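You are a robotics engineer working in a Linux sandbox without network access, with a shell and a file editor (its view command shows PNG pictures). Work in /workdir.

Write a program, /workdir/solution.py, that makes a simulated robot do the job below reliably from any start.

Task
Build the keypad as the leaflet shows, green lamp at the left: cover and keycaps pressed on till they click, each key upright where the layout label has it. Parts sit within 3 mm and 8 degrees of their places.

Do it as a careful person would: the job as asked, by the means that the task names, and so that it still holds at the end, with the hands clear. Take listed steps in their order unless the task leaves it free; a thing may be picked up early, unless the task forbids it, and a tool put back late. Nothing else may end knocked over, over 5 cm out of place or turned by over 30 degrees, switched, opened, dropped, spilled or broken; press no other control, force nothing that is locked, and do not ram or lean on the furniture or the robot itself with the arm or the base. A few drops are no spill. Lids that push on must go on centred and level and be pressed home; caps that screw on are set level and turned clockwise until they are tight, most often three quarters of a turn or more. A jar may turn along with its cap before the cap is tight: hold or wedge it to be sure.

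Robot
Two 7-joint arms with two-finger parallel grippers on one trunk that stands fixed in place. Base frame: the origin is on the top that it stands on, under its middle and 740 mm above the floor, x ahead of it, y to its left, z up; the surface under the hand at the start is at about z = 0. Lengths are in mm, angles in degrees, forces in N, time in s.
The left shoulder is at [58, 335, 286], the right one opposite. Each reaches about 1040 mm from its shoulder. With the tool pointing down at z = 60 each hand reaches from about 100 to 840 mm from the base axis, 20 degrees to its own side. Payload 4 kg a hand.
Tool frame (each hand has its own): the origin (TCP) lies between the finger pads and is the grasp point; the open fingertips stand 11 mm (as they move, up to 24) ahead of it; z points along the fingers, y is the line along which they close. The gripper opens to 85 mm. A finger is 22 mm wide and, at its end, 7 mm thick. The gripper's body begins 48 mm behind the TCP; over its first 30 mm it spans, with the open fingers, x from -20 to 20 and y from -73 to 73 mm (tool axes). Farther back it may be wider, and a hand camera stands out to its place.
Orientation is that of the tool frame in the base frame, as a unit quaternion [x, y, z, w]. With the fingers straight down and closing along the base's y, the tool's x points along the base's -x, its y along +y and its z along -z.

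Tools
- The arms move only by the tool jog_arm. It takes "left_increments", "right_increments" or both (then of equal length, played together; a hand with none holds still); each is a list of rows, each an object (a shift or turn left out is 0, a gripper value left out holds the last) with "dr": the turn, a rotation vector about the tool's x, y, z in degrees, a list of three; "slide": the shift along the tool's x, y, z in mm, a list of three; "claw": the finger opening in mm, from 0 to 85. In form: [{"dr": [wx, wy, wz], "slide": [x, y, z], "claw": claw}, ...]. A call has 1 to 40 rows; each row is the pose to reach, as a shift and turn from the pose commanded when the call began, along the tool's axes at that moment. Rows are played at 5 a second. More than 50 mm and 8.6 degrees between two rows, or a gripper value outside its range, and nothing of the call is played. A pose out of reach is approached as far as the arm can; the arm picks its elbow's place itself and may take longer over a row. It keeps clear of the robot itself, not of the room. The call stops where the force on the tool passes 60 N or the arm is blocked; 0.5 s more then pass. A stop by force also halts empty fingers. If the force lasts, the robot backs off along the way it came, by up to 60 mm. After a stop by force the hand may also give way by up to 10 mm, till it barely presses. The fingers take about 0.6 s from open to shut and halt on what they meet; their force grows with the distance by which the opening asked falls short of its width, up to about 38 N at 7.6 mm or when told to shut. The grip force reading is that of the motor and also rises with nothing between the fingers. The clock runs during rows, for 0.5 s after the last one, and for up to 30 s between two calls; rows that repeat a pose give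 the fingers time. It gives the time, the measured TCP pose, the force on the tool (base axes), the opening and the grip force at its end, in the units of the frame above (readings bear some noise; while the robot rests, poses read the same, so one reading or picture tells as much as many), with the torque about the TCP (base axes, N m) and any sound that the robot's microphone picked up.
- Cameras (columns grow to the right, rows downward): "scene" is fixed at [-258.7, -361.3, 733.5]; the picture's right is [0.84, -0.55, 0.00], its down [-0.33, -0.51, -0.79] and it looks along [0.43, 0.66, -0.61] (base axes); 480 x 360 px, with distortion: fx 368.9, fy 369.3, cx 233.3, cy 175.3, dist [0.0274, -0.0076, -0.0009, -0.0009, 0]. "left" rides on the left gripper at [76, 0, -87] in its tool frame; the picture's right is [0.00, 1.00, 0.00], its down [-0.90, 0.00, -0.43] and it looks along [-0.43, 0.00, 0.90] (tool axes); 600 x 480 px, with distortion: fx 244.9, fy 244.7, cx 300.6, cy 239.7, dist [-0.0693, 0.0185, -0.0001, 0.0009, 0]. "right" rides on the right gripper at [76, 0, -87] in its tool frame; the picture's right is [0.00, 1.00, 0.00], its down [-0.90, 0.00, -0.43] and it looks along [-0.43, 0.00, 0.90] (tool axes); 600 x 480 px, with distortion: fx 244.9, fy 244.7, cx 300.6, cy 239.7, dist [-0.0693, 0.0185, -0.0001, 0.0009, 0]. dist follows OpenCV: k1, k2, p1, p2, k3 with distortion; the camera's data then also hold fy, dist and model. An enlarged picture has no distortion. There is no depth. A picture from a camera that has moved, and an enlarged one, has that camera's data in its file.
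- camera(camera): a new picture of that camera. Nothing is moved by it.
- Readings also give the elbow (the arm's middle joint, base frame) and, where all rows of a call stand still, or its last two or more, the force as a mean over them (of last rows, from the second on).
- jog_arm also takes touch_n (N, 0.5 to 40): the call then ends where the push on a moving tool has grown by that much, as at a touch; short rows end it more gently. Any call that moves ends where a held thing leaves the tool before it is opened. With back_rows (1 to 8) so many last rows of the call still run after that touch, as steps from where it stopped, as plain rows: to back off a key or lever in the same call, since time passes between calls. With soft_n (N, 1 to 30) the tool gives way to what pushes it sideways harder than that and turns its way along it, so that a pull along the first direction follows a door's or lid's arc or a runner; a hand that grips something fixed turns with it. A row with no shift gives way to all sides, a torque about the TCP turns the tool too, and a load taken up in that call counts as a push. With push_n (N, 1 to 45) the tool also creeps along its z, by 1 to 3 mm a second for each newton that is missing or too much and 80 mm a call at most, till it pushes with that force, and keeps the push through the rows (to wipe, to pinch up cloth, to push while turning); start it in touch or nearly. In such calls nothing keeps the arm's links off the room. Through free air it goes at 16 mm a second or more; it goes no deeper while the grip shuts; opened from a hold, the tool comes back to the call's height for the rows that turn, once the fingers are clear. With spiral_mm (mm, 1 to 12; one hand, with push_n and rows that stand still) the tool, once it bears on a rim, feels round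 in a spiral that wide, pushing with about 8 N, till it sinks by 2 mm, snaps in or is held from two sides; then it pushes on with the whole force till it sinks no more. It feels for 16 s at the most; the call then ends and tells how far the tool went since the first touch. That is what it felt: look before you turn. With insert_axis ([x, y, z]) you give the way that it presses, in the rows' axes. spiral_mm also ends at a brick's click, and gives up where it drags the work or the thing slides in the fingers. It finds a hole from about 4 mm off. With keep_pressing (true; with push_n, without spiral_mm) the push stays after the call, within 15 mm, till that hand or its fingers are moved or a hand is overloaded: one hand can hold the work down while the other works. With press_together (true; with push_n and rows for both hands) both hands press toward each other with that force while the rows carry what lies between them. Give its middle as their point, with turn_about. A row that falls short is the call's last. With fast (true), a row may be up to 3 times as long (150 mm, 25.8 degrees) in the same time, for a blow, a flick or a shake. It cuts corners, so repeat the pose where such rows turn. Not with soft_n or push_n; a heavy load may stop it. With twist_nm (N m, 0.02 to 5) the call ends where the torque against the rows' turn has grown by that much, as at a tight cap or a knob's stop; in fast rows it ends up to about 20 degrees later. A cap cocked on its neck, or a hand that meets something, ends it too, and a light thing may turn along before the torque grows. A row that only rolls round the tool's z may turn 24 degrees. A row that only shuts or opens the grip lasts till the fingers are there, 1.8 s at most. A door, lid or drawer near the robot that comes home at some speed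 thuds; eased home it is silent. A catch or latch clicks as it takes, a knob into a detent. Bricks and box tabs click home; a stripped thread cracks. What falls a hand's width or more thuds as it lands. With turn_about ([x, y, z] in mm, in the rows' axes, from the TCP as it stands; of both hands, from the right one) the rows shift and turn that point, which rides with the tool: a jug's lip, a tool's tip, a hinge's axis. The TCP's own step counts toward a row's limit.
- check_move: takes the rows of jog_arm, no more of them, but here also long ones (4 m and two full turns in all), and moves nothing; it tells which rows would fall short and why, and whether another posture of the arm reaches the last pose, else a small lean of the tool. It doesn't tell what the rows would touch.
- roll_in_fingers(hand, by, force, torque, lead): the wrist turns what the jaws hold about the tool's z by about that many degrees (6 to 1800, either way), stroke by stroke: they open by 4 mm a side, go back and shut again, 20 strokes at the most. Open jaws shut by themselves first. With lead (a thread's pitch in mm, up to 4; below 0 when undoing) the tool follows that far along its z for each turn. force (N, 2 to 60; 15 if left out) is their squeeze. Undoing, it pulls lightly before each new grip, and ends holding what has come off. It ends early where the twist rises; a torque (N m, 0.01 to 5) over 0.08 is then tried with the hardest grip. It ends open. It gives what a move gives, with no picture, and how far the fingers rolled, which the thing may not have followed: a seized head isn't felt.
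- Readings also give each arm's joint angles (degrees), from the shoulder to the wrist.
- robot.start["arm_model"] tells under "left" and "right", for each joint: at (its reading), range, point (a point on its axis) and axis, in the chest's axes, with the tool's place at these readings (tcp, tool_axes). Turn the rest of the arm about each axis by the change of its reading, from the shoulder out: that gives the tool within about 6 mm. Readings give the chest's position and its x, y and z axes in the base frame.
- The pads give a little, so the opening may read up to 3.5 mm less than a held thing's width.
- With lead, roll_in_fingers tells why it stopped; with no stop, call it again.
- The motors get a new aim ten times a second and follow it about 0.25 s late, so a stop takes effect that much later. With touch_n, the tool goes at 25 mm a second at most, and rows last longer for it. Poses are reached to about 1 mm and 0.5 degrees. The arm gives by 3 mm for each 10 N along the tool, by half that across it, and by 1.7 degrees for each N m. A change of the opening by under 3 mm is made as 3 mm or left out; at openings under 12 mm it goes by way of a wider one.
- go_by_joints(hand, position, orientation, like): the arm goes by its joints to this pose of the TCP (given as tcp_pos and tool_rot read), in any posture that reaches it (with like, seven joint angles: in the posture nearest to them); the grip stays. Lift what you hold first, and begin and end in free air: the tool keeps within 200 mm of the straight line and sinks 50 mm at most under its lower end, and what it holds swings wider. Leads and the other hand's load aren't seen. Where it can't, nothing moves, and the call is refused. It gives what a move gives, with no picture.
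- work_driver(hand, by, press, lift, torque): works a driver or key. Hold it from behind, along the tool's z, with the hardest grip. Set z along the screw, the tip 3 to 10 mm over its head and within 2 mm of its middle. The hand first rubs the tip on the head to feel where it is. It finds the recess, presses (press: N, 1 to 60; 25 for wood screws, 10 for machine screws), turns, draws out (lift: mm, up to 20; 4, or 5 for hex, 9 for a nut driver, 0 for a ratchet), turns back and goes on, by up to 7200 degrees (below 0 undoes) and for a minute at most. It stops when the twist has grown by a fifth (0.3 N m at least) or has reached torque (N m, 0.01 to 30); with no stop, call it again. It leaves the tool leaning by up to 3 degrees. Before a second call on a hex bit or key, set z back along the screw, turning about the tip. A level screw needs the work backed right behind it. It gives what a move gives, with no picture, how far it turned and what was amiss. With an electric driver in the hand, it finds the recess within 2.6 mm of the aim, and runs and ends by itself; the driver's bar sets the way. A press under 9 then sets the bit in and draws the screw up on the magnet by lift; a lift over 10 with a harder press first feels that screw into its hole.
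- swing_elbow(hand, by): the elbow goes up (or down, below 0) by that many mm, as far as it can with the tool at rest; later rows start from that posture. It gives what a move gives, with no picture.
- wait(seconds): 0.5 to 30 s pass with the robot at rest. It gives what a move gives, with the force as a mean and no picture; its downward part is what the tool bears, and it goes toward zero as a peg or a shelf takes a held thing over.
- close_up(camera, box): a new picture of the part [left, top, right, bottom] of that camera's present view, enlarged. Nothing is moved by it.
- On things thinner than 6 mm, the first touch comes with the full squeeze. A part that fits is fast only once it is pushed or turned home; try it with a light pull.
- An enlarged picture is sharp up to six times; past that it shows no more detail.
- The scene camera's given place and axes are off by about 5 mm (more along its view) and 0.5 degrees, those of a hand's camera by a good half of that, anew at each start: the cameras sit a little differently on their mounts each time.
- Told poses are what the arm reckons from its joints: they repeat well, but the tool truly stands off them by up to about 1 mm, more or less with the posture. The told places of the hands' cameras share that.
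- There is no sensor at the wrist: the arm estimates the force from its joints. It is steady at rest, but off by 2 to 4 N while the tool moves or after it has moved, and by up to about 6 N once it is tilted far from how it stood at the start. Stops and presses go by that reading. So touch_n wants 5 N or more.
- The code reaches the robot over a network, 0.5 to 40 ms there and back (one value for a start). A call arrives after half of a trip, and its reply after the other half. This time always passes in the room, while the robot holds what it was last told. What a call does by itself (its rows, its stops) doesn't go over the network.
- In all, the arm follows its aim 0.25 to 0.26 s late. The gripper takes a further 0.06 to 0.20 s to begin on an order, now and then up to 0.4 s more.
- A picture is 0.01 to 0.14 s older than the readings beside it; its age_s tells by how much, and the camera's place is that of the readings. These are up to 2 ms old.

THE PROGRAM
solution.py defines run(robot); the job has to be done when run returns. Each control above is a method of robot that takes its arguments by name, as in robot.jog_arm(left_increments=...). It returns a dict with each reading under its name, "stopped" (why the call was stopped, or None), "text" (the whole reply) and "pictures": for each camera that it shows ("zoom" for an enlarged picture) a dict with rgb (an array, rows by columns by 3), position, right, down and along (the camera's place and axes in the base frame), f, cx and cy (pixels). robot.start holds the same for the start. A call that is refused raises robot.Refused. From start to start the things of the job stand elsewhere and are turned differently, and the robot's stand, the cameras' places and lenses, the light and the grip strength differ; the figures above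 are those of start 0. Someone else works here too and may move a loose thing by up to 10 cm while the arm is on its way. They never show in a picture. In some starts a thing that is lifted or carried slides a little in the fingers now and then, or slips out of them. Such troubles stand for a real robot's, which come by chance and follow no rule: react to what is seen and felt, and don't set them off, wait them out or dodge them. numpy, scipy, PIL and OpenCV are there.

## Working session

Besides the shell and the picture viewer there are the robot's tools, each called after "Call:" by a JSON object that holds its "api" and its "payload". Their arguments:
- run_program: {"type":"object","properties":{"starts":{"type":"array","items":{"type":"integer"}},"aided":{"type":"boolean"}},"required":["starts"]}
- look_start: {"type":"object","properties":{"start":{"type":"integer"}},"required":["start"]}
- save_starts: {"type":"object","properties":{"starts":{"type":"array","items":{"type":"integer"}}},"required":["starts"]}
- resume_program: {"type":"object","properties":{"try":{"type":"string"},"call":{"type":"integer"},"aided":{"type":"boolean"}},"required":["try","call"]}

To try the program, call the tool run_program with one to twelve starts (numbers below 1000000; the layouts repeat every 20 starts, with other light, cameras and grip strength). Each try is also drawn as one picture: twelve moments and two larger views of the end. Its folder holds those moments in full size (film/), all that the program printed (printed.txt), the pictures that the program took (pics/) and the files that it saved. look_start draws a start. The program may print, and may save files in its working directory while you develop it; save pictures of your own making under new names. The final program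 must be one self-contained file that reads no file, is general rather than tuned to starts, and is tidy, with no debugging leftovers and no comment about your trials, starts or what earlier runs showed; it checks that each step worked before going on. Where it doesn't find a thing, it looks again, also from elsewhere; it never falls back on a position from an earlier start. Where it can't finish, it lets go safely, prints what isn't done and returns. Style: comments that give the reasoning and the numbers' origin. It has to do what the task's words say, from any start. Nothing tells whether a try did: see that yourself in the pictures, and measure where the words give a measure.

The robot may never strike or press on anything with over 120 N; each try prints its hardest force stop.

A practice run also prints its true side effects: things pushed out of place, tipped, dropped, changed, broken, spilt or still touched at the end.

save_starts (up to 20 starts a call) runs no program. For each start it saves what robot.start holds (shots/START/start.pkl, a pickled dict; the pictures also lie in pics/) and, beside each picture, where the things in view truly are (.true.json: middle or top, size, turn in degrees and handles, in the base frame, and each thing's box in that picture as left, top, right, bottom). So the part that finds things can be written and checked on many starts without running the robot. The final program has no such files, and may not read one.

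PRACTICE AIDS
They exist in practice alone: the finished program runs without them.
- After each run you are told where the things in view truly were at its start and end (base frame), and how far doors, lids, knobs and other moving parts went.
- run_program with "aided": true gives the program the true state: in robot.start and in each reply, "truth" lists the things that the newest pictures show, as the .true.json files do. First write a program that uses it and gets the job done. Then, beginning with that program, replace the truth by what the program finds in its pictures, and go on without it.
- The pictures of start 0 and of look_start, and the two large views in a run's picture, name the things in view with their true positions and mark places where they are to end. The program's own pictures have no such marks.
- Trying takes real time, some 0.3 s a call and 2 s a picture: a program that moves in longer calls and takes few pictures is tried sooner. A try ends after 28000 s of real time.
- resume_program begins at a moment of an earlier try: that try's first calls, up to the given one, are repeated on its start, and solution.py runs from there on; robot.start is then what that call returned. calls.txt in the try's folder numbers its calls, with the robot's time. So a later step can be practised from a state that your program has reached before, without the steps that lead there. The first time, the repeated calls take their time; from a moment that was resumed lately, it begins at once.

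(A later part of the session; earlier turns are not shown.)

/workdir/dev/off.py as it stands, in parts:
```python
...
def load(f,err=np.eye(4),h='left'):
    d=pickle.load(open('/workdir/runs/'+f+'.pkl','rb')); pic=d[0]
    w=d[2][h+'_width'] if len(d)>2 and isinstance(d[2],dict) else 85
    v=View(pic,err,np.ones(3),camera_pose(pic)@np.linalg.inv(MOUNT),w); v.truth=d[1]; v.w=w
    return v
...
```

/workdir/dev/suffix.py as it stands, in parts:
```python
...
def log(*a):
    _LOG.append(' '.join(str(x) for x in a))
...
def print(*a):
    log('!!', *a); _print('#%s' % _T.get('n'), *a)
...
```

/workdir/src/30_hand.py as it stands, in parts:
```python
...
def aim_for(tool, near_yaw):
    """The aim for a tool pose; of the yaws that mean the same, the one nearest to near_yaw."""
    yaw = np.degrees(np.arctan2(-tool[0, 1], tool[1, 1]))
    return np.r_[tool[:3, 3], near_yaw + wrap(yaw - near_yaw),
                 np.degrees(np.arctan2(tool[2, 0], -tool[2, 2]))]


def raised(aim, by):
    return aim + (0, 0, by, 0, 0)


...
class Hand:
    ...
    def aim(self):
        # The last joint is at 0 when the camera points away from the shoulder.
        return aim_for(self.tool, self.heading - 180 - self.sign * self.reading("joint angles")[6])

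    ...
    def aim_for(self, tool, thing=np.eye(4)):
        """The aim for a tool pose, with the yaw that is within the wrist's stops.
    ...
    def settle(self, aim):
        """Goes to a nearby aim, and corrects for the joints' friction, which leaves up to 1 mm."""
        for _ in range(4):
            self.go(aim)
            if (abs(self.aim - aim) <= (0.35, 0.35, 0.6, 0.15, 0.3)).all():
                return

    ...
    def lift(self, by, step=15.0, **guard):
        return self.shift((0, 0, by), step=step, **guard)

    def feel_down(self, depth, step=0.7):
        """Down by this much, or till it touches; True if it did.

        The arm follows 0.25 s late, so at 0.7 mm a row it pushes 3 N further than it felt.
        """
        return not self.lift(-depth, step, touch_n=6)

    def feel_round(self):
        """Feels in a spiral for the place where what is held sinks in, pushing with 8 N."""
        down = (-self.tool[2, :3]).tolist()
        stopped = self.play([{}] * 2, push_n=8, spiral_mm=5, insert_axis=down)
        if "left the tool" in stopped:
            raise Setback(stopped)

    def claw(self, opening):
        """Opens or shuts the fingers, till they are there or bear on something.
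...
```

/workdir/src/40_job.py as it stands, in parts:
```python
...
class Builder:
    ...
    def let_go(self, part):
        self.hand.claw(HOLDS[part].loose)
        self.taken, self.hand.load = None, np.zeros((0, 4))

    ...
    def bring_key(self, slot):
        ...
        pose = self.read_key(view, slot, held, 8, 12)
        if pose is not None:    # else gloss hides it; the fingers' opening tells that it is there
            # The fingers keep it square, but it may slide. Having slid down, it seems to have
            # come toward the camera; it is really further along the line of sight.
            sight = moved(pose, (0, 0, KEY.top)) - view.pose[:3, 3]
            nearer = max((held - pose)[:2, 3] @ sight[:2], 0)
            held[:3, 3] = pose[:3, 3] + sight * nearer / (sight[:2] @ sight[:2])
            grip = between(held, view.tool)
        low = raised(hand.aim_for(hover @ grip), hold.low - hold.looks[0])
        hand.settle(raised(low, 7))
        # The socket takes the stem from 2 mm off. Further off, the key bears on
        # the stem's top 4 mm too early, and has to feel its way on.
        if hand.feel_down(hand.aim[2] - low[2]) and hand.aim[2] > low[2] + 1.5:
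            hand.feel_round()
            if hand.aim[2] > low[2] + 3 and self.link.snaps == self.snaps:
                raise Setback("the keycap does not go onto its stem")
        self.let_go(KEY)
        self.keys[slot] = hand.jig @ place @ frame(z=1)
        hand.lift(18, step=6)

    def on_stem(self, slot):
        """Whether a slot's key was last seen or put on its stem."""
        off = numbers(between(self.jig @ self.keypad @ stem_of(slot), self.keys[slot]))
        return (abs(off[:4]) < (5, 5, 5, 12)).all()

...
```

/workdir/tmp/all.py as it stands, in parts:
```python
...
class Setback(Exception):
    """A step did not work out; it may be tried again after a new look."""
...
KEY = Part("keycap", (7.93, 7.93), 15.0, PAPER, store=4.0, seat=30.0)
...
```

```bash
cd /workdir && cat src/10_head.py src/30_hand.py
```

```text
"""Builds the keypad in its jig, in the leaflet's order.

Back plate into the nest, circuit sheet and dome sheet onto its pins, cover
pressed on with its lamp at the left, then the far and the near row of keycaps.

All places come from the hand cameras. A camera is first calibrated on the jig,
and which key goes where is read off the jig's layout label. Each part is
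measured three times: before it is gripped (it may have been moved), in the
fingers just above its place (it may have slid), and after it has been let go.

Lengths are in mm, angles in degrees, forces in N. A thing's frame lies in the
middle of its underside, with x to the right and y away from the robot when it
is the right way round. Sizes and colours were measured in pictures of the kit.
"""
import contextlib
import itertools
from dataclasses import dataclass
from functools import partial

import cv2
import numpy as np
from scipy.ndimage import (gaussian_filter1d, grey_closing, grey_opening, maximum_filter,
                           median_filter)
from scipy.optimize import differential_evolution, least_squares, linear_sum_assignment
from scipy.spatial.transform import Rotation


class Setback(Exception):
    """A step did not work out; it may be tried again after a new look."""


class Stuck(Exception):
    """The job cannot go on."""


# ------------------------------------------------------------------ geometry

def frame(x=0.0, y=0.0, z=0.0, yaw=0.0, pitch=0.0, roll=0.0):
    """The 4 x 4 pose with this shift and these turns about z, y and x."""
    pose = np.eye(4)
    pose[:3, :3] = Rotation.from_euler("ZYX", [yaw, pitch, roll], degrees=True).as_matrix()
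    pose[:3, 3] = x, y, z
    return pose


def numbers(pose):
    """The six arguments of frame() that give this pose."""
    return np.r_[pose[:3, 3], Rotation.from_matrix(pose[:3, :3]).as_euler("ZYX", degrees=True)]


def between(first, second):
    """The second pose as seen from the first."""
    return np.linalg.solve(first, second)


def moved(pose, points):
    return np.asarray(points, float) @ pose[:3, :3].T + pose[:3, 3]


def wrap(angle):
    return (angle + 180.0) % 360.0 - 180.0


def unit(vectors):
    return vectors / (np.linalg.norm(vectors, axis=-1, keepdims=True) + 1e-9)


def grid(xs, ys, z=0.0):
    """Points with a row for each y and a column for each x."""
    x, y = np.meshgrid(xs, ys)
    return np.stack([x, y, np.full(x.shape, z)], axis=-1)


def rectangle(left, right, near, far, z, along=40, across=14):
    """An outline: a row for each point, with its place and the outline's direction.

    It runs anticlockwise, so the face that it bounds lies to its left. The
    corners are left out, as they are rounded.
    """
    corners = np.array([[left, near, z], [right, near, z], [right, far, z], [left, far, z]], float)
    sides = []
    for start, end, count in zip(corners, np.roll(corners, -1, 0), (along, across) * 2):
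        way = unit(end - start)
        sides.append(np.c_[np.linspace(start + 2 * way, end - 2 * way, count),
                           np.tile(way, (count, 1))])
    return np.vstack(sides)


def hole(x, y, z, radius):
    """The outline of a hole: clockwise, as the face lies outside it."""
    turn = np.linspace(0, 2 * np.pi, 12, endpoint=False)
    cos, sin = np.cos(turn), np.sin(turn)
    return np.c_[x + radius * cos, y + radius * sin, z + 0 * turn, sin, -cos, 0 * turn]


# ------------------------------------------------------------------- the kit

@dataclass(frozen=True, eq=False)
class Part:
    name: str
    half: tuple        # half the length and the width of its top face
    top: float         # height of that face over its underside
    colour: tuple      # of that face, where the label's paper shows as PAPER
    # What tells its direction: x, y and a weight, which is above 0 where this end
    # has the face's colour (a tab) and below 0 where it has not (a hole, the lamp).
    marks: tuple = ()
    store: float = 0.0   # height of its underside where it is laid out
    seat: float = 0.0    # the same in the keypad

    @property
    def outline(self):
        x, y = self.half
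        return rectangle(-x, x, -y, y, self.top)

    def box(self, margin=0.0):
        x, y = np.add(self.half, margin)
        return np.array(list(itertools.product((-x, x), (-y, y), (0.0, self.top))))


PAPER = (178, 178, 172)
TRAY_BLUE = (58, 92, 150)
HOLES = ((-107.7, 11.0, -1), (107.7, 11.0, -1))     # in both sheets, over the plate's pins
HOLE_RADIUS = 3.35
TAB = ((124, 0, 3), (124, -19, -1.5), (124, 19, -1.5))      # at the plate's right end

# The jig's marks lie on the blank head of its label, which is on the near side.
JIG = Part("jig", (144.0, 75.85), 12.0, (173, 152, 110), tuple((x, -16, -1) for x in (20, 55, 90)))
PLATE = Part("back plate", (117.5, 27.8), 7.3, (118, 122, 126), TAB, seat=12.0)
CIRCUIT = Part("circuit sheet", (114.3, 24.6), 0.8, (172, 181, 173), HOLES, store=28.0, seat=20.0)
DOMES = Part("dome sheet", (114.3, 24.6), 1.5, (69, 139, 144), HOLES, store=28.0, seat=20.8)
COVER = Part("cover", (117.7, 27.8), 10.0, (54, 55, 55), ((-111, 0, -1),), seat=20.0)
KEY = Part("keycap", (7.93, 7.93), 15.0, PAPER, store=4.0, seat=30.0)
SHEETS = (CIRCUIT, DOMES)

NEST = frame(y=31.45)                       # the nest's middle on the jig's board
LABEL = rectangle(-114.0, 114.0, -72.55, -10.55, JIG.top)

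# The keys' places in the leaflet's order: (row, column), the far row first.
SLOTS = list(itertools.product(range(2), range(8)))
KEY_PITCH = 27.0
# The middles of their cells in the label, on the jig.
CELLS = np.array([((column - 3.5) * KEY_PITCH, (-34.2, -58.9)[row], JIG.top)
                  for row, column in SLOTS])


def stem_of(slot):
    """Where a key belongs, seen from the keypad's middle at table height."""
    row, column = SLOTS[slot]
    return frame((column - 3.5) * KEY_PITCH, (0.5 - row) * KEY_PITCH, KEY.seat)


def tip_ahead(opening):
    """How far the fingertips stand ahead of the TCP: they swing forward as they close."""
    return float(np.interp(opening, [0, 18, 30, 49, 56, 70, 85],
                           [24.2, 24.3, 23.5, 21.3, 19.8, 16.3, 10.8]))


# -------------------------------------------------------------------- moving
#
# An "aim" is x, y, z of the TCP, the hand's yaw and its pitch. At yaw 0 the
# camera is on the robot's side of the hand; a pitch below 0 leans the wrist
# toward the camera's side. The yaw is not wrapped, as the wrist has its stops.

UPPER_ARM, FOREARM, WRIST_TO_TCP = 421.0, 314.5, 309.5      # from the arm model
POSTS = np.array([[60, 330, 55], [60, -330, 55], [10, 0, 60]])  # x, y, radius: columns, mast
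# Balls (x, y, z, radius in the tool's frame) round fingers, knuckles, camera and wrist.
HAND_BALLS = np.array([[0, 25, 0, 20], [0, -25, 0, 20], [0, 42, -62, 30], [0, -42, -62, 30],
                       [76, 0, -100, 32], [0, 0, -160, 50], [0, 0, -300, 65]], float)
CAMERA_MOUNT = frame(76, 0, -87, pitch=-25.5) @ frame(yaw=90)   # from the robot's description
LEAFLET_TOP = 275.0
FREE_HEIGHT = 90.0      # TCP height at which open fingers clear the keypad by 15 mm


def tool_axes(yaw, pitch):
    """The tool's rotation matrices for arrays of yaw and pitch."""
    cy, sy, cp, sp = (f(np.radians(angle)) for angle in (yaw, pitch) for f in (np.cos, np.sin))
    return np.stack([np.stack([-cp * cy, -sy, -sp * cy], axis=-1),
                     np.stack([-cp * sy, cy, -sp * sy], axis=-1),
                     np.stack([sp, 0 * sp, -cp], axis=-1)], axis=-2)


def tool_at(aim):
    tool = frame(*aim[:3])
    tool[:3, :3] = tool_axes(aim[3], aim[4])
    return tool


def aim_for(tool, near_yaw):
    """The aim for a tool pose; of the yaws that mean the same, the one nearest to near_yaw."""
    yaw = np.degrees(np.arctan2(-tool[0, 1], tool[1, 1]))
    return np.r_[tool[:3, 3], near_yaw + wrap(yaw - near_yaw),
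                 np.degrees(np.arctan2(tool[2, 0], -tool[2, 2]))]


def raised(aim, by):
    return aim + (0, 0, by, 0, 0)


def corner_angle(first, second, opposite):
    """The angle between two sides of a triangle, in radians."""
    cosine = (first ** 2 + second ** 2 - opposite ** 2) / (2 * first * second)
    return np.arccos(np.clip(cosine, -1, 1))


class Link:
    """The robot with its newest readings and all that it has heard."""

    def __init__(self, robot):
        self.robot, self.readings, self.sounds = robot, robot.start, []

    def call(self, control, **arguments):
        try:
            reply = getattr(self.robot, control)(**arguments)
        except self.robot.Refused as refusal:
            raise Setback(f"{control} was refused: {refusal}") from None
        if "left_tcp_pos" in reply:
            self.readings = reply
        self.sounds += str(reply.get("heard") or "").replace(",", " ").split()
        return reply

    @property
    def snaps(self):
        return self.sounds.count("snap")

    @property
    def latched(self):
        """How many parts were heard to snap home, and not to pop out again."""
        return self.snaps - self.sounds.count("pop")


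class Hand:
    def __init__(self, link, side):
        self.link, self.side = link, side
        self.sign = 1 if side == "left" else -1
        self.shoulder = np.array([60.0, 330.0 * self.sign, 286.0])
        self.lens = Lens(link.call("camera", camera=side)["pictures"][side])
        self.mount_error, self.gain = np.eye(4), np.ones(3)
        self.jig = None         # as this arm finds it: each stands up to 1 mm off its readings
        self.leaflet = 380.0    # x from which on tall things may stand
        self.load = np.zeros((0, 4))    # balls round what it holds
        self.random = np.random.default_rng(0)

    def reading(self, name):
        return self.link.readings[f"{self.side}_{name}"]

    @property
    def tool(self):
        tool = frame(*self.reading("tcp_pos"))
        tool[:3, :3] = Rotation.from_quat(self.reading("tool_rot")).as_matrix()
        return tool

    @property
    def heading(self):
        """The direction from the shoulder to the hand."""
        x, y, _ = self.reading("tcp_pos") - self.shoulder
        return float(np.degrees(np.arctan2(y, x)))

    @property
    def aim(self):
        # The last joint is at 0 when the camera points away from the shoulder.
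        return aim_for(self.tool, self.heading - 180 - self.sign * self.reading("joint angles")[6])

    # --- planning

    def aim_for(self, tool, thing=np.eye(4)):
        """The aim for a tool pose, with the yaw that is within the wrist's stops.

        An aim has no roll; leaving that out does not move `thing`, a pose in the tool's frame.
        """
        x, y, _ = tool[:3, 3] - WRIST_TO_TCP * tool[:3, 2] - self.shoulder
        aim = aim_for(tool, np.degrees(np.arctan2(y, x)) - 180)
        aim[:3] += (tool @ thing - tool_at(aim) @ thing)[:3, 3]
        return aim

    def margins(self, aims, load=None):
        """For each aim, the room (about in mm) that is left to each of the arm's limits."""
        axes = tool_axes(aims[..., 3], aims[..., 4])
        across, fingers = axes[..., 1], axes[..., 2]
        wrist = aims[..., :3] - WRIST_TO_TCP * fingers - self.shoulder
        span, flat = np.linalg.norm(wrist, axis=-1), np.linalg.norm(wrist[..., :2], axis=-1)

        # The wrist's joints with the elbow up: the bend stops at 117, the twist at 175 degrees.
        heading, rise = np.arctan2(wrist[..., 1], wrist[..., 0]), np.arctan2(wrist[..., 2], flat)
        slope = rise - corner_angle(span, FOREARM, UPPER_ARM)
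        forearm = np.stack([np.cos(slope) * np.cos(heading), np.cos(slope) * np.sin(heading),
                            np.sin(slope)], axis=-1)
        bend = np.degrees(np.arccos(np.clip((forearm * fingers).sum(axis=-1), -1, 1)))
        hinge = np.cross(forearm, fingers)
        twist = np.degrees(np.arctan2((np.cross(across, hinge) * fingers).sum(axis=-1),
                                      (hinge * across).sum(axis=-1)))
        upright = aims[..., 3] - np.degrees(heading)
        twist = np.maximum(abs(upright + 180), abs(upright + wrap(twist - upright) + 180))

        # Near the upright, the upper arm's two turning joints line up and may swap their parts.
        lean = 90 - np.degrees(rise + corner_angle(span, UPPER_ARM, FOREARM))

        # The arm must pass the mast, and hand and load the posts and the leaflet,
        # which leans back by 1 in 2.
        mast = POSTS[2, :2] - self.shoulder[:2]
        share = np.clip(wrist[..., :2] @ mast / flat ** 2, 0, 1)[..., None]
        to_mast = np.linalg.norm(share * wrist[..., :2] - mast, axis=-1)
        balls = np.vstack([HAND_BALLS, self.load if load is None else load])
        x, y, z = np.moveaxis(aims[..., :3, None] + axes @ balls[:, :3].T, -2, 0)
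        to_posts = [(np.hypot(x - px, y - py) - radius - balls[:, 3]).min(axis=-1)
                    for px, py, radius in POSTS]
        to_leaflet = np.maximum(0.89 * (self.leaflet + 0.5 * z - x), z - LEAFLET_TOP) - balls[:, 3]
        # The wrist reaches 235 to 730 mm from the shoulder.
        return np.stack([span - 255, 712 - span, 3 * (110 - bend), 2 * (160 - twist),
                         5 * (lean - 10), to_mast - 90, *to_posts, to_leaflet.min(axis=-1)],
                        axis=-1)

    def effort(self, start, aims):
        """About the number of rows that it takes to get there."""
        way = aims - start
        return np.hypot(np.linalg.norm(way[..., :3], axis=-1) / 45,
                        np.linalg.norm(way[..., 3:], axis=-1) / 8)

    def route(self, start, goal, load=None):
        """The straight way if it is free, else a short one with two bends, or None.

        The bends are bred: the best ways of each round are varied for the next, ever
        less. A loaded hand keeps its pitch, so that the load stays level. Where an
        end is already close to a limit, the way may come just as close to it.
        """
        load = self.load if load is None else load
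        floor = np.minimum(self.margins(np.array([start, goal]), load).min(axis=0) - 2, 0)

        def room(ways):
            """At 18 points of each leg."""
            samples = np.linspace(ways[:, :-1], ways[:, 1:], 18, axis=2)
            return (self.margins(samples, load) - floor).min(axis=-1).reshape(len(ways), -1)

        best = np.linspace(start, goal, 4)[None]
        if room(best).min() >= 0:
            return best[0, [0, -1]]
        for share in 0.8 ** np.arange(9):
            ways = best[self.random.integers(len(best), size=300)]
            ways[:, 1:-1] += (self.random.normal(size=(300, 2, 5)) * share
                              * (130, 130, 50, 50, 0 if len(load) else 12))
            ways[..., 2] = np.maximum(ways[..., 2], min(start[2], goal[2]))
            ways[..., 4] = np.clip(ways[..., 4], -40, 40)
            ways = np.vstack([best, ways])
            rooms = room(ways)
            least = np.minimum(rooms.min(axis=1), 0)
            # The arm cuts corners by up to 25 mm, so that much room is worth a detour.
            cost = (self.effort(ways[:, :-1], ways[:, 1:]).sum(axis=1) + 100 * (least < 0) - least
                    + np.maximum(25 - rooms, 0).mean(axis=1))
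            best = ways[np.argsort(cost)[:20]]
        return best[0] if room(best)[0].min() >= 0 else None

    def way_to(self, goal, height=FREE_HEIGHT):
        """The route() from above where the hand is to above the goal, at this height at least."""
        start, end = self.aim, goal.copy()
        start[2], end[2] = max(start[2], height), max(end[2], height)
        return self.route(start, end)

    def vantage(self, points, distance, unlike=(), lean=10):
        """An aim from which the camera sees all these points past the fingers, or None.

        It looks from another side than the aims in `unlike`, and if it can at the
        pitch `lean`: at 10 degrees it looks straight down.
        """
        yaw, pitch, far, right, up = (a.ravel() for a in np.meshgrid(
            np.arange(-480.0, 120, 15), [10.0, -3, 22, -16, -28],
            distance * np.array([1, 1.2, 1.5]), [0, -0.3, 0.3], [0, -0.15, 0.2]))
        axes = tool_axes(yaw, pitch)
        # The part of the picture that is free of the fingers lies 0.29 focal lengths above
        # its middle. The points go there, or a little aside if the arm has no room for that.
        sight = unit(np.c_[right, -0.29 - up, np.ones(len(up))]) @ CAMERA_MOUNT[:3, :3].T
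        eye = points.mean(axis=0) - far[:, None] * np.einsum("nij,nj->ni", axes, sight)
        aims = np.c_[eye - axes @ CAMERA_MOUNT[:3, 3], yaw, pitch]
        x, y, z = np.moveaxis((points - eye[:, None]) @ axes @ CAMERA_MOUNT[:3, :3], -1, 0)
        seen = ((abs(x) < 1.1 * z) & (y > -0.92 * z) & (y < 0.12 * z)).all(axis=1)
        room = self.margins(aims).min(axis=-1)
        cost = (self.effort(self.aim, aims) + 0.8 * abs(pitch - lean) + 60 * far / distance
                + 80 * np.hypot(right, up) + 0.3 * np.clip(40 - room, 0, None))
        for other in unlike:
            alike = np.exp(-(wrap(yaw - other[3]) / 70) ** 2 - ((pitch - other[4]) / 40) ** 2)
            cost += np.where(alike > 0.92, np.inf, 90 * alike)
        cost[~seen | (room < 0) | (aims[:, 2] < FREE_HEIGHT)] = np.inf
        return next((aims[index] for index in np.argsort(cost)[:100:10]
                     if np.isfinite(cost[index]) and self.way_to(aims[index]) is not None), None)

    # --- acting

    def play(self, rows, **options):
        """Plays the rows; gives the reason if they were stopped, else an empty text."""
        reply = self.link.call("jog_arm", **{f"{self.side}_increments": rows}, **options)
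        return reply["stopped"] or ""

    def jog(self, rows, **guard):
        """Plays the rows; False if they ended at the touch that was asked for."""
        stopped = self.play(rows, **guard)
        if stopped and not (guard and "changed by" in stopped):
            raise Setback(stopped)
        return not stopped

    def path(self, aims, step):
        """A row's aim for every `step` mm or 8 degrees on straight lines through these aims."""
        path = [self.aim]
        for aim in aims:
            way = aim - path[-1]
            count = max(np.linalg.norm(way[:3]) / step, np.linalg.norm(way[3:]) / 8)
            path += list(np.linspace(path[-1], aim, int(count) + 2)[1:])
        return path[1:]

    def follow(self, path, claw=None, **guard):
        """Plays a path and comes to rest; False at a touch.

        Rows count from the pose last commanded. Taking the measured pose for
        that makes every call correct what the last one missed.
        """
        rows, tool = [], self.tool
        for aim in [*path, path[-1]]:
            shift = between(tool, tool_at(aim))
            turn = Rotation.from_matrix(shift[:3, :3]).as_rotvec(degrees=True)
            rows.append({"slide": shift[:3, 3].tolist(), "dr": turn.tolist(),
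                         **({} if claw is None else {"claw": claw})})
        if not self.jog(rows, **guard):
            return False
        if abs(self.aim - path[-1]).max() > 6:
            raise Setback(f"the {self.side} arm fell short of its aim")
        return True

    def go(self, *aims, claw=None, step=15.0, **guard):
        """A short move through these aims; False at a touch."""
        return self.follow(self.path(aims, step), claw, **guard)

    def settle(self, aim):
        """Goes to a nearby aim, and corrects for the joints' friction, which leaves up to 1 mm."""
        for _ in range(4):
            self.go(aim)
            if (abs(self.aim - aim) <= (0.35, 0.35, 0.6, 0.15, 0.3)).all():
                return

    def shift(self, *corners, step, **guard):
        """On straight lines through these offsets from the pose commanded; False at a touch."""
        way = [np.zeros(3)]
        for corner in corners:
            count = int(np.linalg.norm(corner - way[-1]) / step) + 1
            way += list(np.linspace(way[-1], corner, count + 1)[1:])
        slides = np.array(way[1:] + way[-1:]) @ self.tool[:3, :3]
        return self.jog([{"slide": slide.tolist()} for slide in slides], **guard)

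    def lift(self, by, step=15.0, **guard):
        return self.shift((0, 0, by), step=step, **guard)

    def feel_down(self, depth, step=0.7):
        """Down by this much, or till it touches; True if it did.

        The arm follows 0.25 s late, so at 0.7 mm a row it pushes 3 N further than it felt.
        """
        return not self.lift(-depth, step, touch_n=6)

    def feel_round(self):
        """Feels in a spiral for the place where what is held sinks in, pushing with 8 N."""
        down = (-self.tool[2, :3]).tolist()
        stopped = self.play([{}] * 2, push_n=8, spiral_mm=5, insert_axis=down)
        if "left the tool" in stopped:
            raise Setback(stopped)

    def claw(self, opening):
        """Opens or shuts the fingers, till they are there or bear on something.

        They may start late, and the call may take a sheet that gives way for lost.
        """
        for _ in range(3):
            if not self.play([{"claw": opening}] * 2) and (
                    abs(self.reading("width") - opening) < 2.5 or self.reading("grasp_force") > 10):
                return

    def unwind(self):
        """Turns the arm by its joints if shoulder or wrist are bent over backward.

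        They reach the same poses like that, but soon run into their stops.
        """
        joints = self.reading("joint angles")
        if abs(joints[0] + self.sign * self.heading) > 90 or joints[5] < -30:
            # On such a way the tool may sink by 50 mm, and it has to clear the leaflet.
            height = LEAFLET_TOP + 105
            self.lift(max(height - self.aim[2], 1), step=30)
            place = self.shoulder + 430 * frame(yaw=self.heading)[:3, 0]
            tool = tool_at([*place[:2], height, self.heading - 180, 0])
            self.link.call("go_by_joints", hand=self.side, position=tool[:3, 3].tolist(),
                           orientation=Rotation.from_matrix(tool[:3, :3]).as_quat().tolist(),
                           like=[-self.sign * self.heading, 25, 0, 85, 0, 70, 0])

    def raise_elbow(self):
        """The elbow drifts sideways on long ways; the arm's reach is reckoned with it on top."""
        tool = self.tool
        axis = unit(tool[:3, 3] - WRIST_TO_TCP * tool[:3, 2] - self.shoulder)
        elbow, top = unit(np.cross(axis, [self.reading("elbow") - self.shoulder, (0, 0, 1)]))
        if elbow @ top < np.cos(np.radians(12)):
            self.link.call("swing_elbow", hand=self.side, by=300)

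    def travel(self, goal, height=FREE_HEIGHT, claw=None):
        """Up to this height if below it, over to the goal, and down to it."""
        if not len(self.load):
            self.unwind()
        way = self.way_to(goal, height)
        if way is None:
            raise Setback(f"there is no free way for the {self.side} arm")
        path = self.path([*way, goal], 45)
        for leg in np.array_split(path, len(path) // 14 + 1):
            if self.aim[2] > height - 3:
                self.raise_elbow()
            self.follow(leg, claw)
        self.raise_elbow()

    def park(self):
        """Beside its shoulder, above all on the table and out of the other arm's way."""
        self.travel(np.array([200.0, 730.0 * self.sign, 300.0, -180.0, 0.0]), 200, claw=85)

    def picture(self, points=None):
        """A picture, enlarged round these points if there are any."""
        tool, opening = self.tool, self.reading("width")
        if points is None:
            picture = self.link.call("camera", camera=self.side)["pictures"][self.side]
        else:
            camera, whole = tool @ CAMERA_MOUNT @ self.mount_error, self.lens.size
            uv = np.clip(self.lens.pixels(moved(np.linalg.inv(camera), points)), 0, whole)
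            # Up to six times, with 12 px to spare and in the picture's own shape.
            size = whole * np.clip(((np.ptp(uv, axis=0) + 24) / whole).max(), 1 / 6, 1)
            corner = np.clip((uv.min(axis=0) + uv.max(axis=0) - size) / 2, 0, whole - size)
            box = [int(edge) for edge in (*corner, *(corner + size))]
            picture = self.link.call("close_up", camera=self.side, box=box)["pictures"]["zoom"]
        return View(picture, self.mount_error, self.gain, tool, opening)
```

```bash
cd /workdir && sed -n 315,390p src/40_job.py; cat tmp/k12.py; ls dev; cat dev/p6.py dev/mode.py dev/suffix.py dev/build.sh
```

```text
        raise Stuck(f"{what} did not work in {TRIES} tries")

    def fingertip_over(self, top, turns=(0, 90, 180, 270), pitches=(0, -10, 10, -20, 20, -30, 30)):
        """Brings the shut fingertips over a pose on the jig; gives the aim at which they touch it.

        They stand as flat on it as the arm's reach allows.
        """
        grips = [(abs(pitch), fingertip_on(turn, pitch)) for turn in turns for pitch in pitches]
        hand, grip = self.plan(KEY, grips, self.jig @ top)
        self.take(hand)
        self.failed.append(grip)
        aim = hand.aim_for(hand.jig @ top @ grip)
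        # Where the hand is already, 12 mm clear the tops of the keys.
        near = np.linalg.norm((aim - hand.aim)[:2]) < 20
        hand.travel(raised(aim, 12), aim[2] + 12 if near else FREE_HEIGHT, claw=0)
        return aim

    def press(self, aim, due, drag):
        """Presses down from this aim till `due` parts in all have snapped home; True if they stay.

        The arm gives 1 mm for 3 N, so the depth past the touch sets the force: 7 mm
        for about 20 N, then more, up to the 45 N that a push fit may need. On the
        way, at about 6 N, the fingertips draw the thing aside by `drag`.
        """
        hand, depth = self.hand, 7
        hand.go(raised(aim, 2), step=6)
        hand.shift((0, 0, -4.5), (*drag, -4.5), (*drag, -4.5), (*drag, -2 - depth), step=1.5)
        while self.link.latched < due and hand.reading("force")[2] < 44 and depth < 20:
            hand.lift(-3, step=1.5)
            depth += 3
        hand.lift(depth + 12, step=3)
        return self.link.latched >= due

    def press_home(self, top, due):
        """press() on a pose on the keypad, in several ways if need be.

        If the cover's skirt bears on the dome sheet's edge, it pops up again. Drawing
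        it 2 or 3 mm to each side in turn lets the skirt drop round the sheet. That can
        also happen under a key, which is why the clicks are counted from the start.
        """
        aim = self.fingertip_over(self.keypad @ top)
        sides = [self.jig[:2, axis] * sign for axis in (1, 0) for sign in (1, -1)]
        drags = [(0, 0)] + [far * side for far in (2, 3) for side in sides]
        return any(self.press(aim, due, drag) for drag in drags)

    # --- the four layers

    def offset(self, part):
        """Looks at a long part: its pose, and frame()'s numbers for how it lies off its place."""
        pose, view = self.find(part)
        seat = sight_jig(view, self.hand.jig) @ self.keypad @ frame(z=part.seat)
        return pose, numbers(between(seat, pose))

    def lay(self, part):
        """One look at a long part: True if it is in its place, else it is brought there."""
        pose, off = self.offset(part)
        # Hung up on a pin or a guide, a part's middle is at least 3 mm too high. A thick part can
        # seem 2.4 mm high and 3.5 degrees tilted when a strip of its flank is taken for its top.
        if (abs(off) < (2.2, 2.2, 2.0 if part in SHEETS else 3.0, 1.5, 1.6, 5.0)).all():
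            # The cover's skirt has to go round the dome sheet, which has 1 mm of play on the
            # pins. Set down on its edge, the cover snaps home but pops up again.
            share = {PLATE: 1, DOMES: 0.65}.get(part, 0)
            self.keypad = self.keypad @ frame(share * off[0], share * off[1], 0, share * off[3])
            return True
        pins = moved(np.linalg.inv(frame(*off)), [(x, y, 0) for x, y, _ in HOLES])
        if part in SHEETS and abs(off[3]) < 15 and (abs(pins[:, :2]) < part.half).all():
            self.coax(part, off)
        elif part in SHEETS and (abs(off[:2]) < (150, 50)).all():
            # It has fallen onto the keypad: the fingers must miss the layer under it.
            self.carry(part, pose, max(0.5 - off[2] - HOLDS[part].corner, 0))
        else:
            self.carry(part, pose)
        return False

    def carry(self, part, pose, higher=0.0):
        """Takes a long part where it was seen, `higher` than usual, and lays it in its place."""
import sys,collections; sys.path.insert(0,'/workdir/dev')
from off import *
rows=[]
for d in sorted(sum([glob.glob('/workdir/runs/%s*'%a) for a in sys.argv[1:]],[])):
    r=d.split('/')[-1]; st,cs=calls(r)
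    for n,(name,kw,c) in enumerate(cs):
        if kw.get('touch_n')==6:
            h='left' if 'left_increments' in kw else 'right'
            if not 15<c[h+'_width']<19: continue
            T=tool_of(c,h); a=aim_for(T,-180); z0=cs[n-1][2][h+'_tcp_pos'][2]
            R=kw[h+'_increments']; depth=np.linalg.norm(R[-1]['slide']); low=z0-depth
            sp='spiral_mm' in cs[n+1][1]; e=cs[n+1][2]
            tip=moved(T,(0,0,22)); ks=[t for t in c.get('truth') or [] if 'keycap' in t['name']]
            k=min(ks,key=lambda t:np.linalg.norm(t['centre']-tip)) if ks else None
            cov=[t for t in c.get('truth') or [] if 'cover' in t['name']]
            off=None
            if k and cov:
                dd=np.array(k['centre'][:2])-cov[0]['centre'][:2]; off=np.array([abs(dd[0])-13.5,(dd[1]%27)-13.5])
            nb=sum(1 for t in ks if k and t is not k and abs(t['centre'][2]-38)<2 and np.linalg.norm(np.array(t['centre'][:2])-k['centre'][:2])<30 and abs((np.array(t['centre'][:2])-k['centre'][:2])@T[:2,1])>20)
            rows.append(dict(r=r,n=n+1,touch=bool(c['stopped']),dz=a[2]-low,sp=sp,snap=sp and 'snap' in str(e.get('heard')),pitch=round(a[4]/2)*2,nb=nb,kz=k and k['centre'][2],off=off,
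              dz2=(e[h+'_tcp_pos'][2]-low) if sp else None,w=c[h+'_width'],row=(c['stopped'] or '')[15:17],nrow=len(R)))
pickle.dump(rows,open('/workdir/tmp/k12.pkl','wb'))
g=collections.defaultdict(list)
for x in rows: g[x['pitch'],x['nb']].append(x)
for k,v in sorted(g.items()):
    print(k,len(v),'touch',sum(x['touch'] for x in v),'spiral',sum(x['sp'] for x in v),'snap',sum(x['snap'] for x in v),'key z at spiral',dict(collections.Counter(x['kz'] for x in v if x['sp'])),'no touch kz',dict(collections.Counter(x['kz'] for x in v if not x['touch'])))
base.py
build.sh
l.sh
mode.py
mont.py
off.py
p1.py
p2.py
p3.py
p4.py
p5.py
p6.py
reg.py
s.sh
suffix.py
vis.py
def probe(robot):
    b = Builder(robot); hand = b.hand
    hand.mount_error = frame(*ME)
    b.jig = hand.jig = frame(*JP) @ np.linalg.inv(NEST)
    for h in b.hands: h.leaflet = JP[0] + 155
    view = b.look(moved(b.jig, JIG.box(12)), 230)
    blank = moved(b.jig, grid(np.linspace(-20, 100, 25), [-14, -17], JIG.top))
    hand.gain = PAPER / np.median(view.colours(blank)[view.shows(blank)], axis=0)
    _offset = b.offset
    def offset(part):
        pose, off = _offset(part); _print('#%d' % _T['n'], part.name[:4], off.round(1).tolist()); return pose, off
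    b.offset = offset
    b.places[DOMES] = frame(*LAST)
    b.places[CIRCUIT] = b.jig @ NEST @ frame(z=20); b.persist('circ', lambda: b.lay(CIRCUIT))
    b.persist('dome', lambda: b.lay(DOMES))
ME=(0.53,-1.7,4.85,-0.05,-0.15,0.11); JP=(275.5,537.51,0,-90.05); LAST=(300.8,834.4,28,-89)


# ---- development only
import pickle as _pk, traceback as _tb, time as _time
np.set_printoptions(suppress=True, precision=2, linewidth=200)
_LOG = []
_T = {}
def log(*a):
    _LOG.append(' '.join(str(x) for x in a))
class _Rec:
    def __init__(s, robot):
        s._r = robot; s.start = robot.start; s.Refused = robot.Refused; s.calls = []
    def __getattr__(s, name):
        def f(**kw):
            r = getattr(s._r, name)(**kw)
            c = dict(r)
            if c.get('pictures'):
                c['pictures'] = {k: {**p, 'rgb': cv2.imencode('.png', p['rgb'])[1]} for k, p in c['pictures'].items()}
            s.calls.append((name, kw, c))
            n = len(s.calls); _T['n'] = n
            if r.get('truth'): _T['truth'] = r['truth']
            if 'time' in r:
                h = 'right' if ('right_increments' in kw or kw.get('hand') == 'right') else 'left'
                extra = [l for l in r['text'].split('\n') if not l.startswith(('left_', 'right_', 'chest', 'time', 'left joints', 'right joints'))]
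                rows = kw.get(h + '_increments', [])
                T = np.eye(4); T[:3, :3] = Rotation.from_quat(r[h + '_tool_rot']).as_matrix(); T[:3, 3] = r[h + '_tcp_pos']
                log(f'   #{n} t={r["time"]:.1f} {h[0]} {name if name != "jog_arm" else len(rows)}', aim_for(T, -180), 'F', r[h + '_force'], 'w', r[h + '_width'], r[h + '_grasp_force'],
                    'j', [round(j) for j in r[h + '_joint angles']], ' | '.join(e[:110] if 'changed by' in e else e[:400] for e in extra))
            else:
                log(f'   #{n} {name}', kw.get('box', ''))
            return r
        return f
def _truth(name, near=None):
    out = [t for t in _T.get('truth', []) if name in t['name']]
    if near is not None: out = sorted(out, key=lambda t: np.linalg.norm(np.array(t['centre'][:2]) - near[:2]))[:1]
    return [(t['centre'], t['yaw'], t['tilt'], t['foot_top_z']) for t in out]
_measure = measure
def measure(view, part, guess, spread, reach, width=1.0):
    p = _measure(view, part, guess, spread, reach, width)
    if reach != 8 or p is not None:
        log('  measure', part.name, reach, None if p is None else numbers(p), '' if p is None else ('vs guess', numbers(between(guess, p))), _truth(part.name.split()[0]) if part is not JIG else '')
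    return p
_sight = sight_jig
def sight_jig(view, jig):
    p = _sight(view, jig); log('  sight_jig', numbers(between(jig, p))[:4]); return p
_cal = calibrate
def calibrate(views, s):
    e, j = _cal(views, s); log('  calibrate', numbers(e), numbers(j @ NEST)); return e, j
_read = Builder.read_key
def _rk(self, view, slot, guess, radius, swing, known=True):
    sc, db, ps = self.legends.match(view, guess, radius, swing)
    if not known: sc = sc - db
    log('  read', slot, '%.2f other %.2f' % (sc[slot], np.delete(sc, slot).max()), numbers(ps[slot]), 'vs guess', numbers(between(guess, ps[slot]))[[0, 1, 3]], _truth('keycap', guess[:3, 3]))
    return _read(self, view, slot, guess, radius, swing, known)
Builder.read_key = _rk
_note = Builder.note_keys
def _nk(self, *a):
    _note(self, *a); log('  keys', {int(k): numbers(v)[:4].round().astype(int).tolist() for k, v in sorted(self.keys.items())}, 'gain', self.hand.gain)
Builder.note_keys = _nk
_persist = Builder.persist
def _ps(self, what, step):
    log('==', what); _persist(self, what, step)
Builder.persist = _ps
_print = print
def print(*a):
    log('!!', *a); _print('#%s' % _T.get('n'), *a)
_run = run
def run(robot):
    rec = _Rec(robot); t0 = _time.time()
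    try:
        (globals().get('probe') or _run)(rec)
    except Exception:
        print(_tb.format_exc())
    finally:
        _print('calls', len(rec.calls), 'real s', round(_time.time() - t0))
        open('log.txt', 'w').write('\n'.join(_LOG) + '\n')
        if True:
            _pk.dump((robot.start, rec.calls), open('calls.pkl', 'wb'))
#!/bin/bash
# build.sh [final | extra files]
cd /workdir
if [ "$1" = final ]; then cat src/*.py > solution.py; else cat src/*.py dev/suffix.py "$@" > solution.py; fi
python3 -m py_compile solution.py && wc -l solution.py; rm -rf __pycache__
```

```bash
cd /workdir && python3 tmp/k12.py 053 068 075 >/dev/null; python3 - <<'E'
import pickle,numpy as np
R=pickle.load(open('/workdir/tmp/k12.pkl','rb'))
print(len(R))
dz=np.array([r['dz'] for r in R]); t=np.array([r['touch'] for r in R])
print('touch',t.sum(),np.histogram(dz[t],np.arange(-1,7.1,0.5)))
for r in R:
    if r['touch'] and r['dz']>3.0: print(r['r'],r['n'],round(r['dz'],1),r['dz2'] and round(r['dz2'],1),'kz',r['kz'],'off',r['off'],'pitch',r['pitch'],'nb',r['nb'],'snap',r['snap'],'w',r['w'])
E
```

```text
520
touch 193 (array([ 0,  4,  6,  0, 31, 63, 55, 21,  8,  1,  3,  0,  0,  1,  0,  0]), array([-1. , -0.5,  0. ,  0.5,  1. ,  1.5,  2. ,  2.5,  3. ,  3.5,  4. ,
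        4.5,  5. ,  5.5,  6. ,  6.5,  7. ]))
053_start20 170 3.3 -0.1 kz 42.0 off [1.5 1.5] pitch 10 nb 0 snap False w 16.7
053_start20 316 3.2 -0.7 kz 43.0 off [1.5 0.5] pitch -12 nb 1 snap False w 16.7
053_start20 355 3.4 -0.4 kz 43.0 off [-1.5 -0.5] pitch -12 nb 1 snap False w 16.7
053_start21 223 3.3 -0.8 kz 43.0 off [-0.5 -1.5] pitch 10 nb 0 snap False w 16.7
053_start21 244 3.2 -0.5 kz 43.0 off [-0.5 -1.5] pitch 10 nb 0 snap False w 16.7
053_start21 365 5.9 3.5 kz 40.0 off [-0.5  0.5] pitch -12 nb 1 snap True w 16.1
053_start30 168 4.3 2.1 kz 41.0 off [1.5 0.5] pitch 10 nb 0 snap False w 16.3
053_start33 462 4.0 1.4 kz 41.0 off [ 0.5 -0.5] pitch -12 nb 1 snap False w 16.3
053_start38 481 3.6 -0.3 kz 38.0 off [-0.5 -0.5] pitch -12 nb 2 snap False w 16.8
053_start43 265 3.2 -0.4 kz 42.0 off [-0.5 -1.5] pitch 10 nb 0 snap False w 16.7
053_start43 402 3.2 -0.5 kz 38.0 off [-0.5 -0.5] pitch -12 nb 2 snap False w 16.7
068_start67 240 4.5 -0.5 kz 44.0 off [-1.5  3.5] pitch -32 nb 0 snap False w 16.9
075_start63 393 3.1 -0.3 kz 38.0 off [ 0.5 -0.5] pitch -12 nb 1 snap False w 16.9
```

```bash
cd /workdir && python3 - <<'E'
p='src/40_job.py'; s=open(p).read()
old=s[s.index("        low = raised(hand.aim_for(hover @ grip), hold.low - hold.looks[0])\n"):s.index("        self.let_go(KEY)\n        self.keys[slot] = hand.jig")]
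s=s.replace(old,"        self.feel_for_stem(raised(hand.aim_for(hover @ grip), hold.low - hold.looks[0]))\n")
s=s.replace('''    def on_stem(self, slot):
''','''    def feel_for_stem(self, low):
        """Lowers the key in the hand toward this aim, till its socket is on the stem.

        The socket is a funnel. Within 2 mm of the stem it bears up to 3.5 mm early, and the
        key slides on when let go; further off, it bears on the stem's top, 4.5 mm early.
        It is not pushed on while it is held, as a finger would wedge against its neighbour.
        """
        hand = self.hand
        for x, y in ((0, 0), (2, 0), (0, 2), (-2, 0), (0, -2)):
            hand.settle(low + (x, y, 7, 0, 0))
            hand.feel_down(hand.aim[2] - low[2])
            if hand.aim[2] < low[2] + 3.5:
                return
            hand.lift(3)
        raise Setback("the keycap does not go onto its stem")

    def on_stem(self, slot):
''')
open(p,'w').write(s)
p='src/30_hand.py'; s=open(p).read()
old=s[s.index("    def feel_round(self):"):s.index("    def claw(self, opening):")]
s=s.replace(old,"")
open(p,'w').write(s)
E
cat > dev/p7.py <<'E'
# stress: offset each key deliberately
_ffs = Builder.feel_for_stem
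_rng = np.random.default_rng()
def _f(self, low):
    a = _rng.uniform(0, 6.283); r = _rng.uniform(1.3, 2.6)
    log('  STRESS', round(r * np.cos(a), 2), round(r * np.sin(a), 2))
    _ffs(self, low + (r * np.cos(a), r * np.sin(a), 0, 0, 0))
    log('  RELEASE dz %.1f' % (self.hand.aim[2] - low[2]))
Builder.feel_for_stem = _f
E
grep -n "feel_round\|spiral" src/*.py; cat dev/mode.py | head; dev/build.sh dev/p7.py
```

```text
ME=(0.53,-1.7,4.85,-0.05,-0.15,0.11); JP=(275.5,537.51,0,-90.05); LAST=(300.8,834.4,28,-89)
1750 solution.py
```

Call:
{"api": "run_program", "payload": {"starts": [51,55,67,20], "aided": true}}

```text
start 51: the program ran to its end; ended at 748 s after 515 calls; force stops 0; side effects: none; picture: runs/076_start51/film.png
truly, at the start (base frame, mm): keypad back plate middle [143.0, 724.0, 7.0], turned -89.0 degrees; keypad circuit sheet middle [432.0, 630.0, 28.0], turned -91.0 degrees; rubber dome sheet middle [350.0, 635.0, 31.0], turned -89.0 degrees; keypad cover middle [442.0, 340.0, 8.0], turned -96.0 degrees; keycap middle [303.0, -54.0, 12.0], turned -71.0 degrees; keycap middle [259.0, -71.0, 12.0], turned -66.0 degrees; keycap middle [351.0, -36.0, 12.0], turned -68.0 degrees; keycap middle [223.0, 26.0, 12.0], turned -74.0 degrees; keycap middle [397.0, -21.0, 12.0], turned -68.0 degrees; keycap middle [317.0, 56.0, 12.0], turned -65.0 degrees; keycap middle [333.0, 9.0, 12.0], turned -67.0 degrees; keycap middle [239.0, -21.0, 12.0], turned -71.0 degrees; keycap middle [252.0, 89.0, 12.0], turned -66.0 degrees; keycap middle [346.0, 122.0, 12.0], turned -68.0 degrees; keycap middle [288.0, -5.0, 12.0], turned -74.0 degrees; keycap middle [207.0, 73.0, 12.0], turned -70.0 degrees
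truly, at the end (base frame, mm): keypad back plate middle [325.0, 332.0, 19.0], turned -90.0 degrees; keypad cover middle [325.0, 338.0, 28.0], turned -90.0 degrees; keycap middle [339.0, 432.0, 38.0], turned -90.0 degrees; keycap middle [339.0, 405.0, 38.0], turned -90.0 degrees; keycap middle [339.0, 378.0, 38.0], turned -90.0 degrees; keycap middle [339.0, 351.0, 38.0], turned -93.0 degrees; keycap middle [339.0, 324.0, 38.0], turned -94.0 degrees; keycap middle [339.0, 297.0, 38.0], turned -94.0 degrees; keycap middle [339.0, 270.0, 38.0], turned -89.0 degrees; keycap middle [338.0, 243.0, 38.0], turned -90.0 degrees; keycap middle [312.0, 432.0, 38.0], turned -89.0 degrees; keycap middle [312.0, 405.0, 38.0], turned -92.0 degrees; keycap middle [312.0, 378.0, 38.0], turned -89.0 degrees; keycap middle [312.0, 351.0, 38.0], turned -90.0 degrees; keycap middle [312.0, 324.0, 38.0], turned -89.0 degrees; keycap middle [312.0, 297.0, 38.0], turned -91.0 degrees
#86 laying the dome sheet: stopped in row 5 (left hand): the held thing left the tool; the commanded pose is now the measured one; trying again
#511 The keypad is built.
calls 515 real s 791

start 55: the program ran to its end; ended at 683 s after 453 calls; force stops 0; side effects: none; picture: runs/076_start55/film.png
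truly, at the start (base frame, mm): keypad back plate middle [89.0, 547.0, 7.0], turned 20.0 degrees; keypad circuit sheet middle [432.0, 580.0, 28.0], turned -91.0 degrees; rubber dome sheet middle [350.0, 585.0, 31.0], turned -89.0 degrees; keypad cover middle [432.0, 374.0, 8.0], turned -72.0 degrees; keycap middle [234.0, -87.0, 12.0], turned -101.0 degrees; keycap middle [187.0, -80.0, 12.0], turned -95.0 degrees; keycap middle [284.0, -95.0, 12.0], turned -97.0 degrees; keycap middle [203.0, 22.0, 12.0], turned -103.0 degrees; keycap middle [331.0, -105.0, 12.0], turned -97.0 degrees; keycap middle [300.0, 2.0, 12.0], turned -94.0 degrees; keycap middle [290.0, -47.0, 12.0], turned -97.0 degrees; keycap middle [194.0, -27.0, 12.0], turned -101.0 degrees; keycap middle [260.0, 62.0, 12.0], turned -96.0 degrees; keycap middle [358.0, 45.0, 12.0], turned -97.0 degrees; keycap middle [244.0, -38.0, 12.0], turned -104.0 degrees; keycap middle [213.0, 70.0, 12.0], turned -100.0 degrees
truly, at the end (base frame, mm): keypad back plate middle [325.0, 281.0, 19.0], turned -90.0 degrees; keypad cover middle [325.0, 287.0, 28.0], turned -90.0 degrees; keycap middle [338.0, 382.0, 38.0], turned -89.0 degrees; keycap middle [338.0, 355.0, 38.0], turned -89.0 degrees; keycap middle [338.0, 328.0, 38.0], turned -94.0 degrees; keycap middle [338.0, 301.0, 38.0], turned -90.0 degrees; keycap middle [338.0, 274.0, 38.0], turned -89.0 degrees; keycap middle [338.0, 247.0, 38.0], turned -89.0 degrees; keycap middle [338.0, 220.0, 38.0], turned -91.0 degrees; keycap middle [338.0, 193.0, 38.0], turned -93.0 degrees; keycap middle [311.0, 382.0, 38.0], turned -91.0 degrees; keycap middle [311.0, 355.0, 38.0], turned -90.0 degrees; keycap middle [311.0, 328.0, 38.0], turned -90.0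 degrees; keycap middle [311.0, 301.0, 38.0], turned -89.0 degrees; keycap middle [311.0, 274.0, 38.0], turned -93.0 degrees; keycap middle [311.0, 247.0, 38.0], turned -88.0 degrees
#39 laying the back plate: the back plate is no longer where it was; trying again
#45 laying the back plate: the back plate is no longer where it was; trying again
#450 The keypad is built.
calls 453 real s 722

start 67: the program ran to its end; ended at 743 s after 483 calls; force stops 0; side effects: none; picture: runs/076_start67/film.png
truly, at the start (base frame, mm): keypad back plate middle [56.0, 166.0, 7.0], turned -164.0 degrees; keypad circuit sheet middle [382.0, 230.0, 28.0], turned -91.0 degrees; rubber dome sheet middle [300.0, 234.0, 31.0], turned -89.0 degrees; keypad cover middle [391.0, -66.0, 8.0], turned -90.0 degrees; keycap middle [221.0, -420.0, 12.0], turned -90.0 degrees; keycap middle [174.0, -422.0, 12.0], turned -84.0 degrees; keycap middle [272.0, -418.0, 12.0], turned -87.0 degrees; keycap middle [171.0, -318.0, 12.0], turned -92.0 degrees; keycap middle [321.0, -420.0, 12.0], turned -87.0 degrees; keycap middle [270.0, -320.0, 12.0], turned -84.0 degrees; keycap middle [270.0, -370.0, 12.0], turned -86.0 degrees; keycap middle [172.0, -368.0, 12.0], turned -90.0 degrees; keycap middle [220.0, -268.0, 12.0], turned -85.0 degrees; keycap middle [319.0, -267.0, 12.0], turned -86.0 degrees; keycap middle [223.0, -369.0, 12.0], turned -93.0 degrees; keycap middle [172.0, -270.0, 12.0], turned -89.0 degrees
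truly, at the end (base frame, mm): keypad back plate middle [275.0, -68.0, 19.0], turned -90.0 degrees; keypad circuit sheet middle [274.0, -62.0, 20.0], turned -90.0 degrees; rubber dome sheet middle [275.0, -62.0, 24.0], turned -90.0 degrees; keypad cover middle [275.0, -62.0, 28.0], turned -90.0 degrees; keycap middle [288.0, 33.0, 38.0], turned -89.0 degrees; keycap middle [288.0, 6.0, 38.0], turned -89.0 degrees; keycap middle [288.0, -21.0, 38.0], turned -91.0 degrees; keycap middle [288.0, -48.0, 38.0], turned -90.0 degrees; keycap middle [288.0, -75.0, 38.0], turned -94.0 degrees; keycap middle [288.0, -102.0, 38.0], turned -89.0 degrees; keycap middle [288.0, -129.0, 38.0], turned -88.0 degrees; keycap middle [289.0, -156.0, 38.0], turned -89.0 degrees; keycap middle [261.0, 32.0, 38.0], turned -88.0 degrees; keycap middle [261.0, 5.0, 38.0], turned -89.0 degrees; keycap middle [261.0, -22.0, 38.0], turned -90.0 degrees; keycap middle [261.0, -49.0, 38.0], turned -86.0 degrees
#480 The keypad is built.
calls 483 real s 792

start 20: the program ran to its end; ended at 802 s after 546 calls; force stops 0; side effects: none; picture: runs/076_start20/film.png
truly, at the start (base frame, mm): keypad back plate middle [38.0, 636.0, 7.0], turned 105.0 degrees; keypad circuit sheet middle [382.0, 630.0, 28.0], turned -91.0 degrees; rubber dome sheet middle [300.0, 634.0, 31.0], turned -89.0 degrees; keypad cover middle [384.0, 339.0, 8.0], turned -89.0 degrees; keycap middle [263.0, -65.0, 12.0], turned -99.0 degrees; keycap middle [216.0, -59.0, 12.0], turned -93.0 degrees; keycap middle [314.0, -71.0, 12.0], turned -96.0 degrees; keycap middle [229.0, 44.0, 12.0], turned -101.0 degrees; keycap middle [361.0, -80.0, 12.0], turned -96.0 degrees; keycap middle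 [326.0, 26.0, 12.0], turned -93.0 degrees; keycap middle [319.0, -23.0, 12.0], turned -95.0 degrees; keycap middle [222.0, -6.0, 12.0], turned -99.0 degrees; keycap middle [285.0, 86.0, 12.0], turned -94.0 degrees; keycap middle [383.0, 71.0, 12.0], turned -95.0 degrees; keycap middle [272.0, -15.0, 12.0], turned -102.0 degrees; keycap middle [237.0, 92.0, 12.0], turned -98.0 degrees
truly, at the end (base frame, mm): keypad back plate middle [275.0, 332.0, 19.0], turned -90.0 degrees; keypad cover middle [275.0, 338.0, 28.0], turned -90.0 degrees; keycap middle [289.0, 432.0, 38.0], turned -90.0 degrees; keycap middle [289.0, 405.0, 38.0], turned -90.0 degrees; keycap middle [289.0, 378.0, 38.0], turned -91.0 degrees; keycap middle [289.0, 351.0, 38.0], turned -90.0 degrees; keycap middle [289.0, 324.0, 38.0], turned -88.0 degrees; keycap middle [289.0, 297.0, 38.0], turned -91.0 degrees; keycap middle [289.0, 270.0, 38.0], turned -89.0 degrees; keycap middle [289.0, 243.0, 38.0], turned -88.0 degrees; keycap middle [262.0, 432.0, 38.0], turned -93.0 degrees; keycap middle [262.0, 405.0, 38.0], turned -89.0 degrees; keycap middle [262.0, 378.0, 38.0], turned -90.0 degrees; keycap middle [262.0, 351.0, 38.0], turned -90.0 degrees; keycap middle [262.0, 324.0, 38.0], turned -89.0 degrees; keycap middle [262.0, 297.0, 38.0], turned -90.0 degrees
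#542 The keypad is built.
calls 546 real s 850
```

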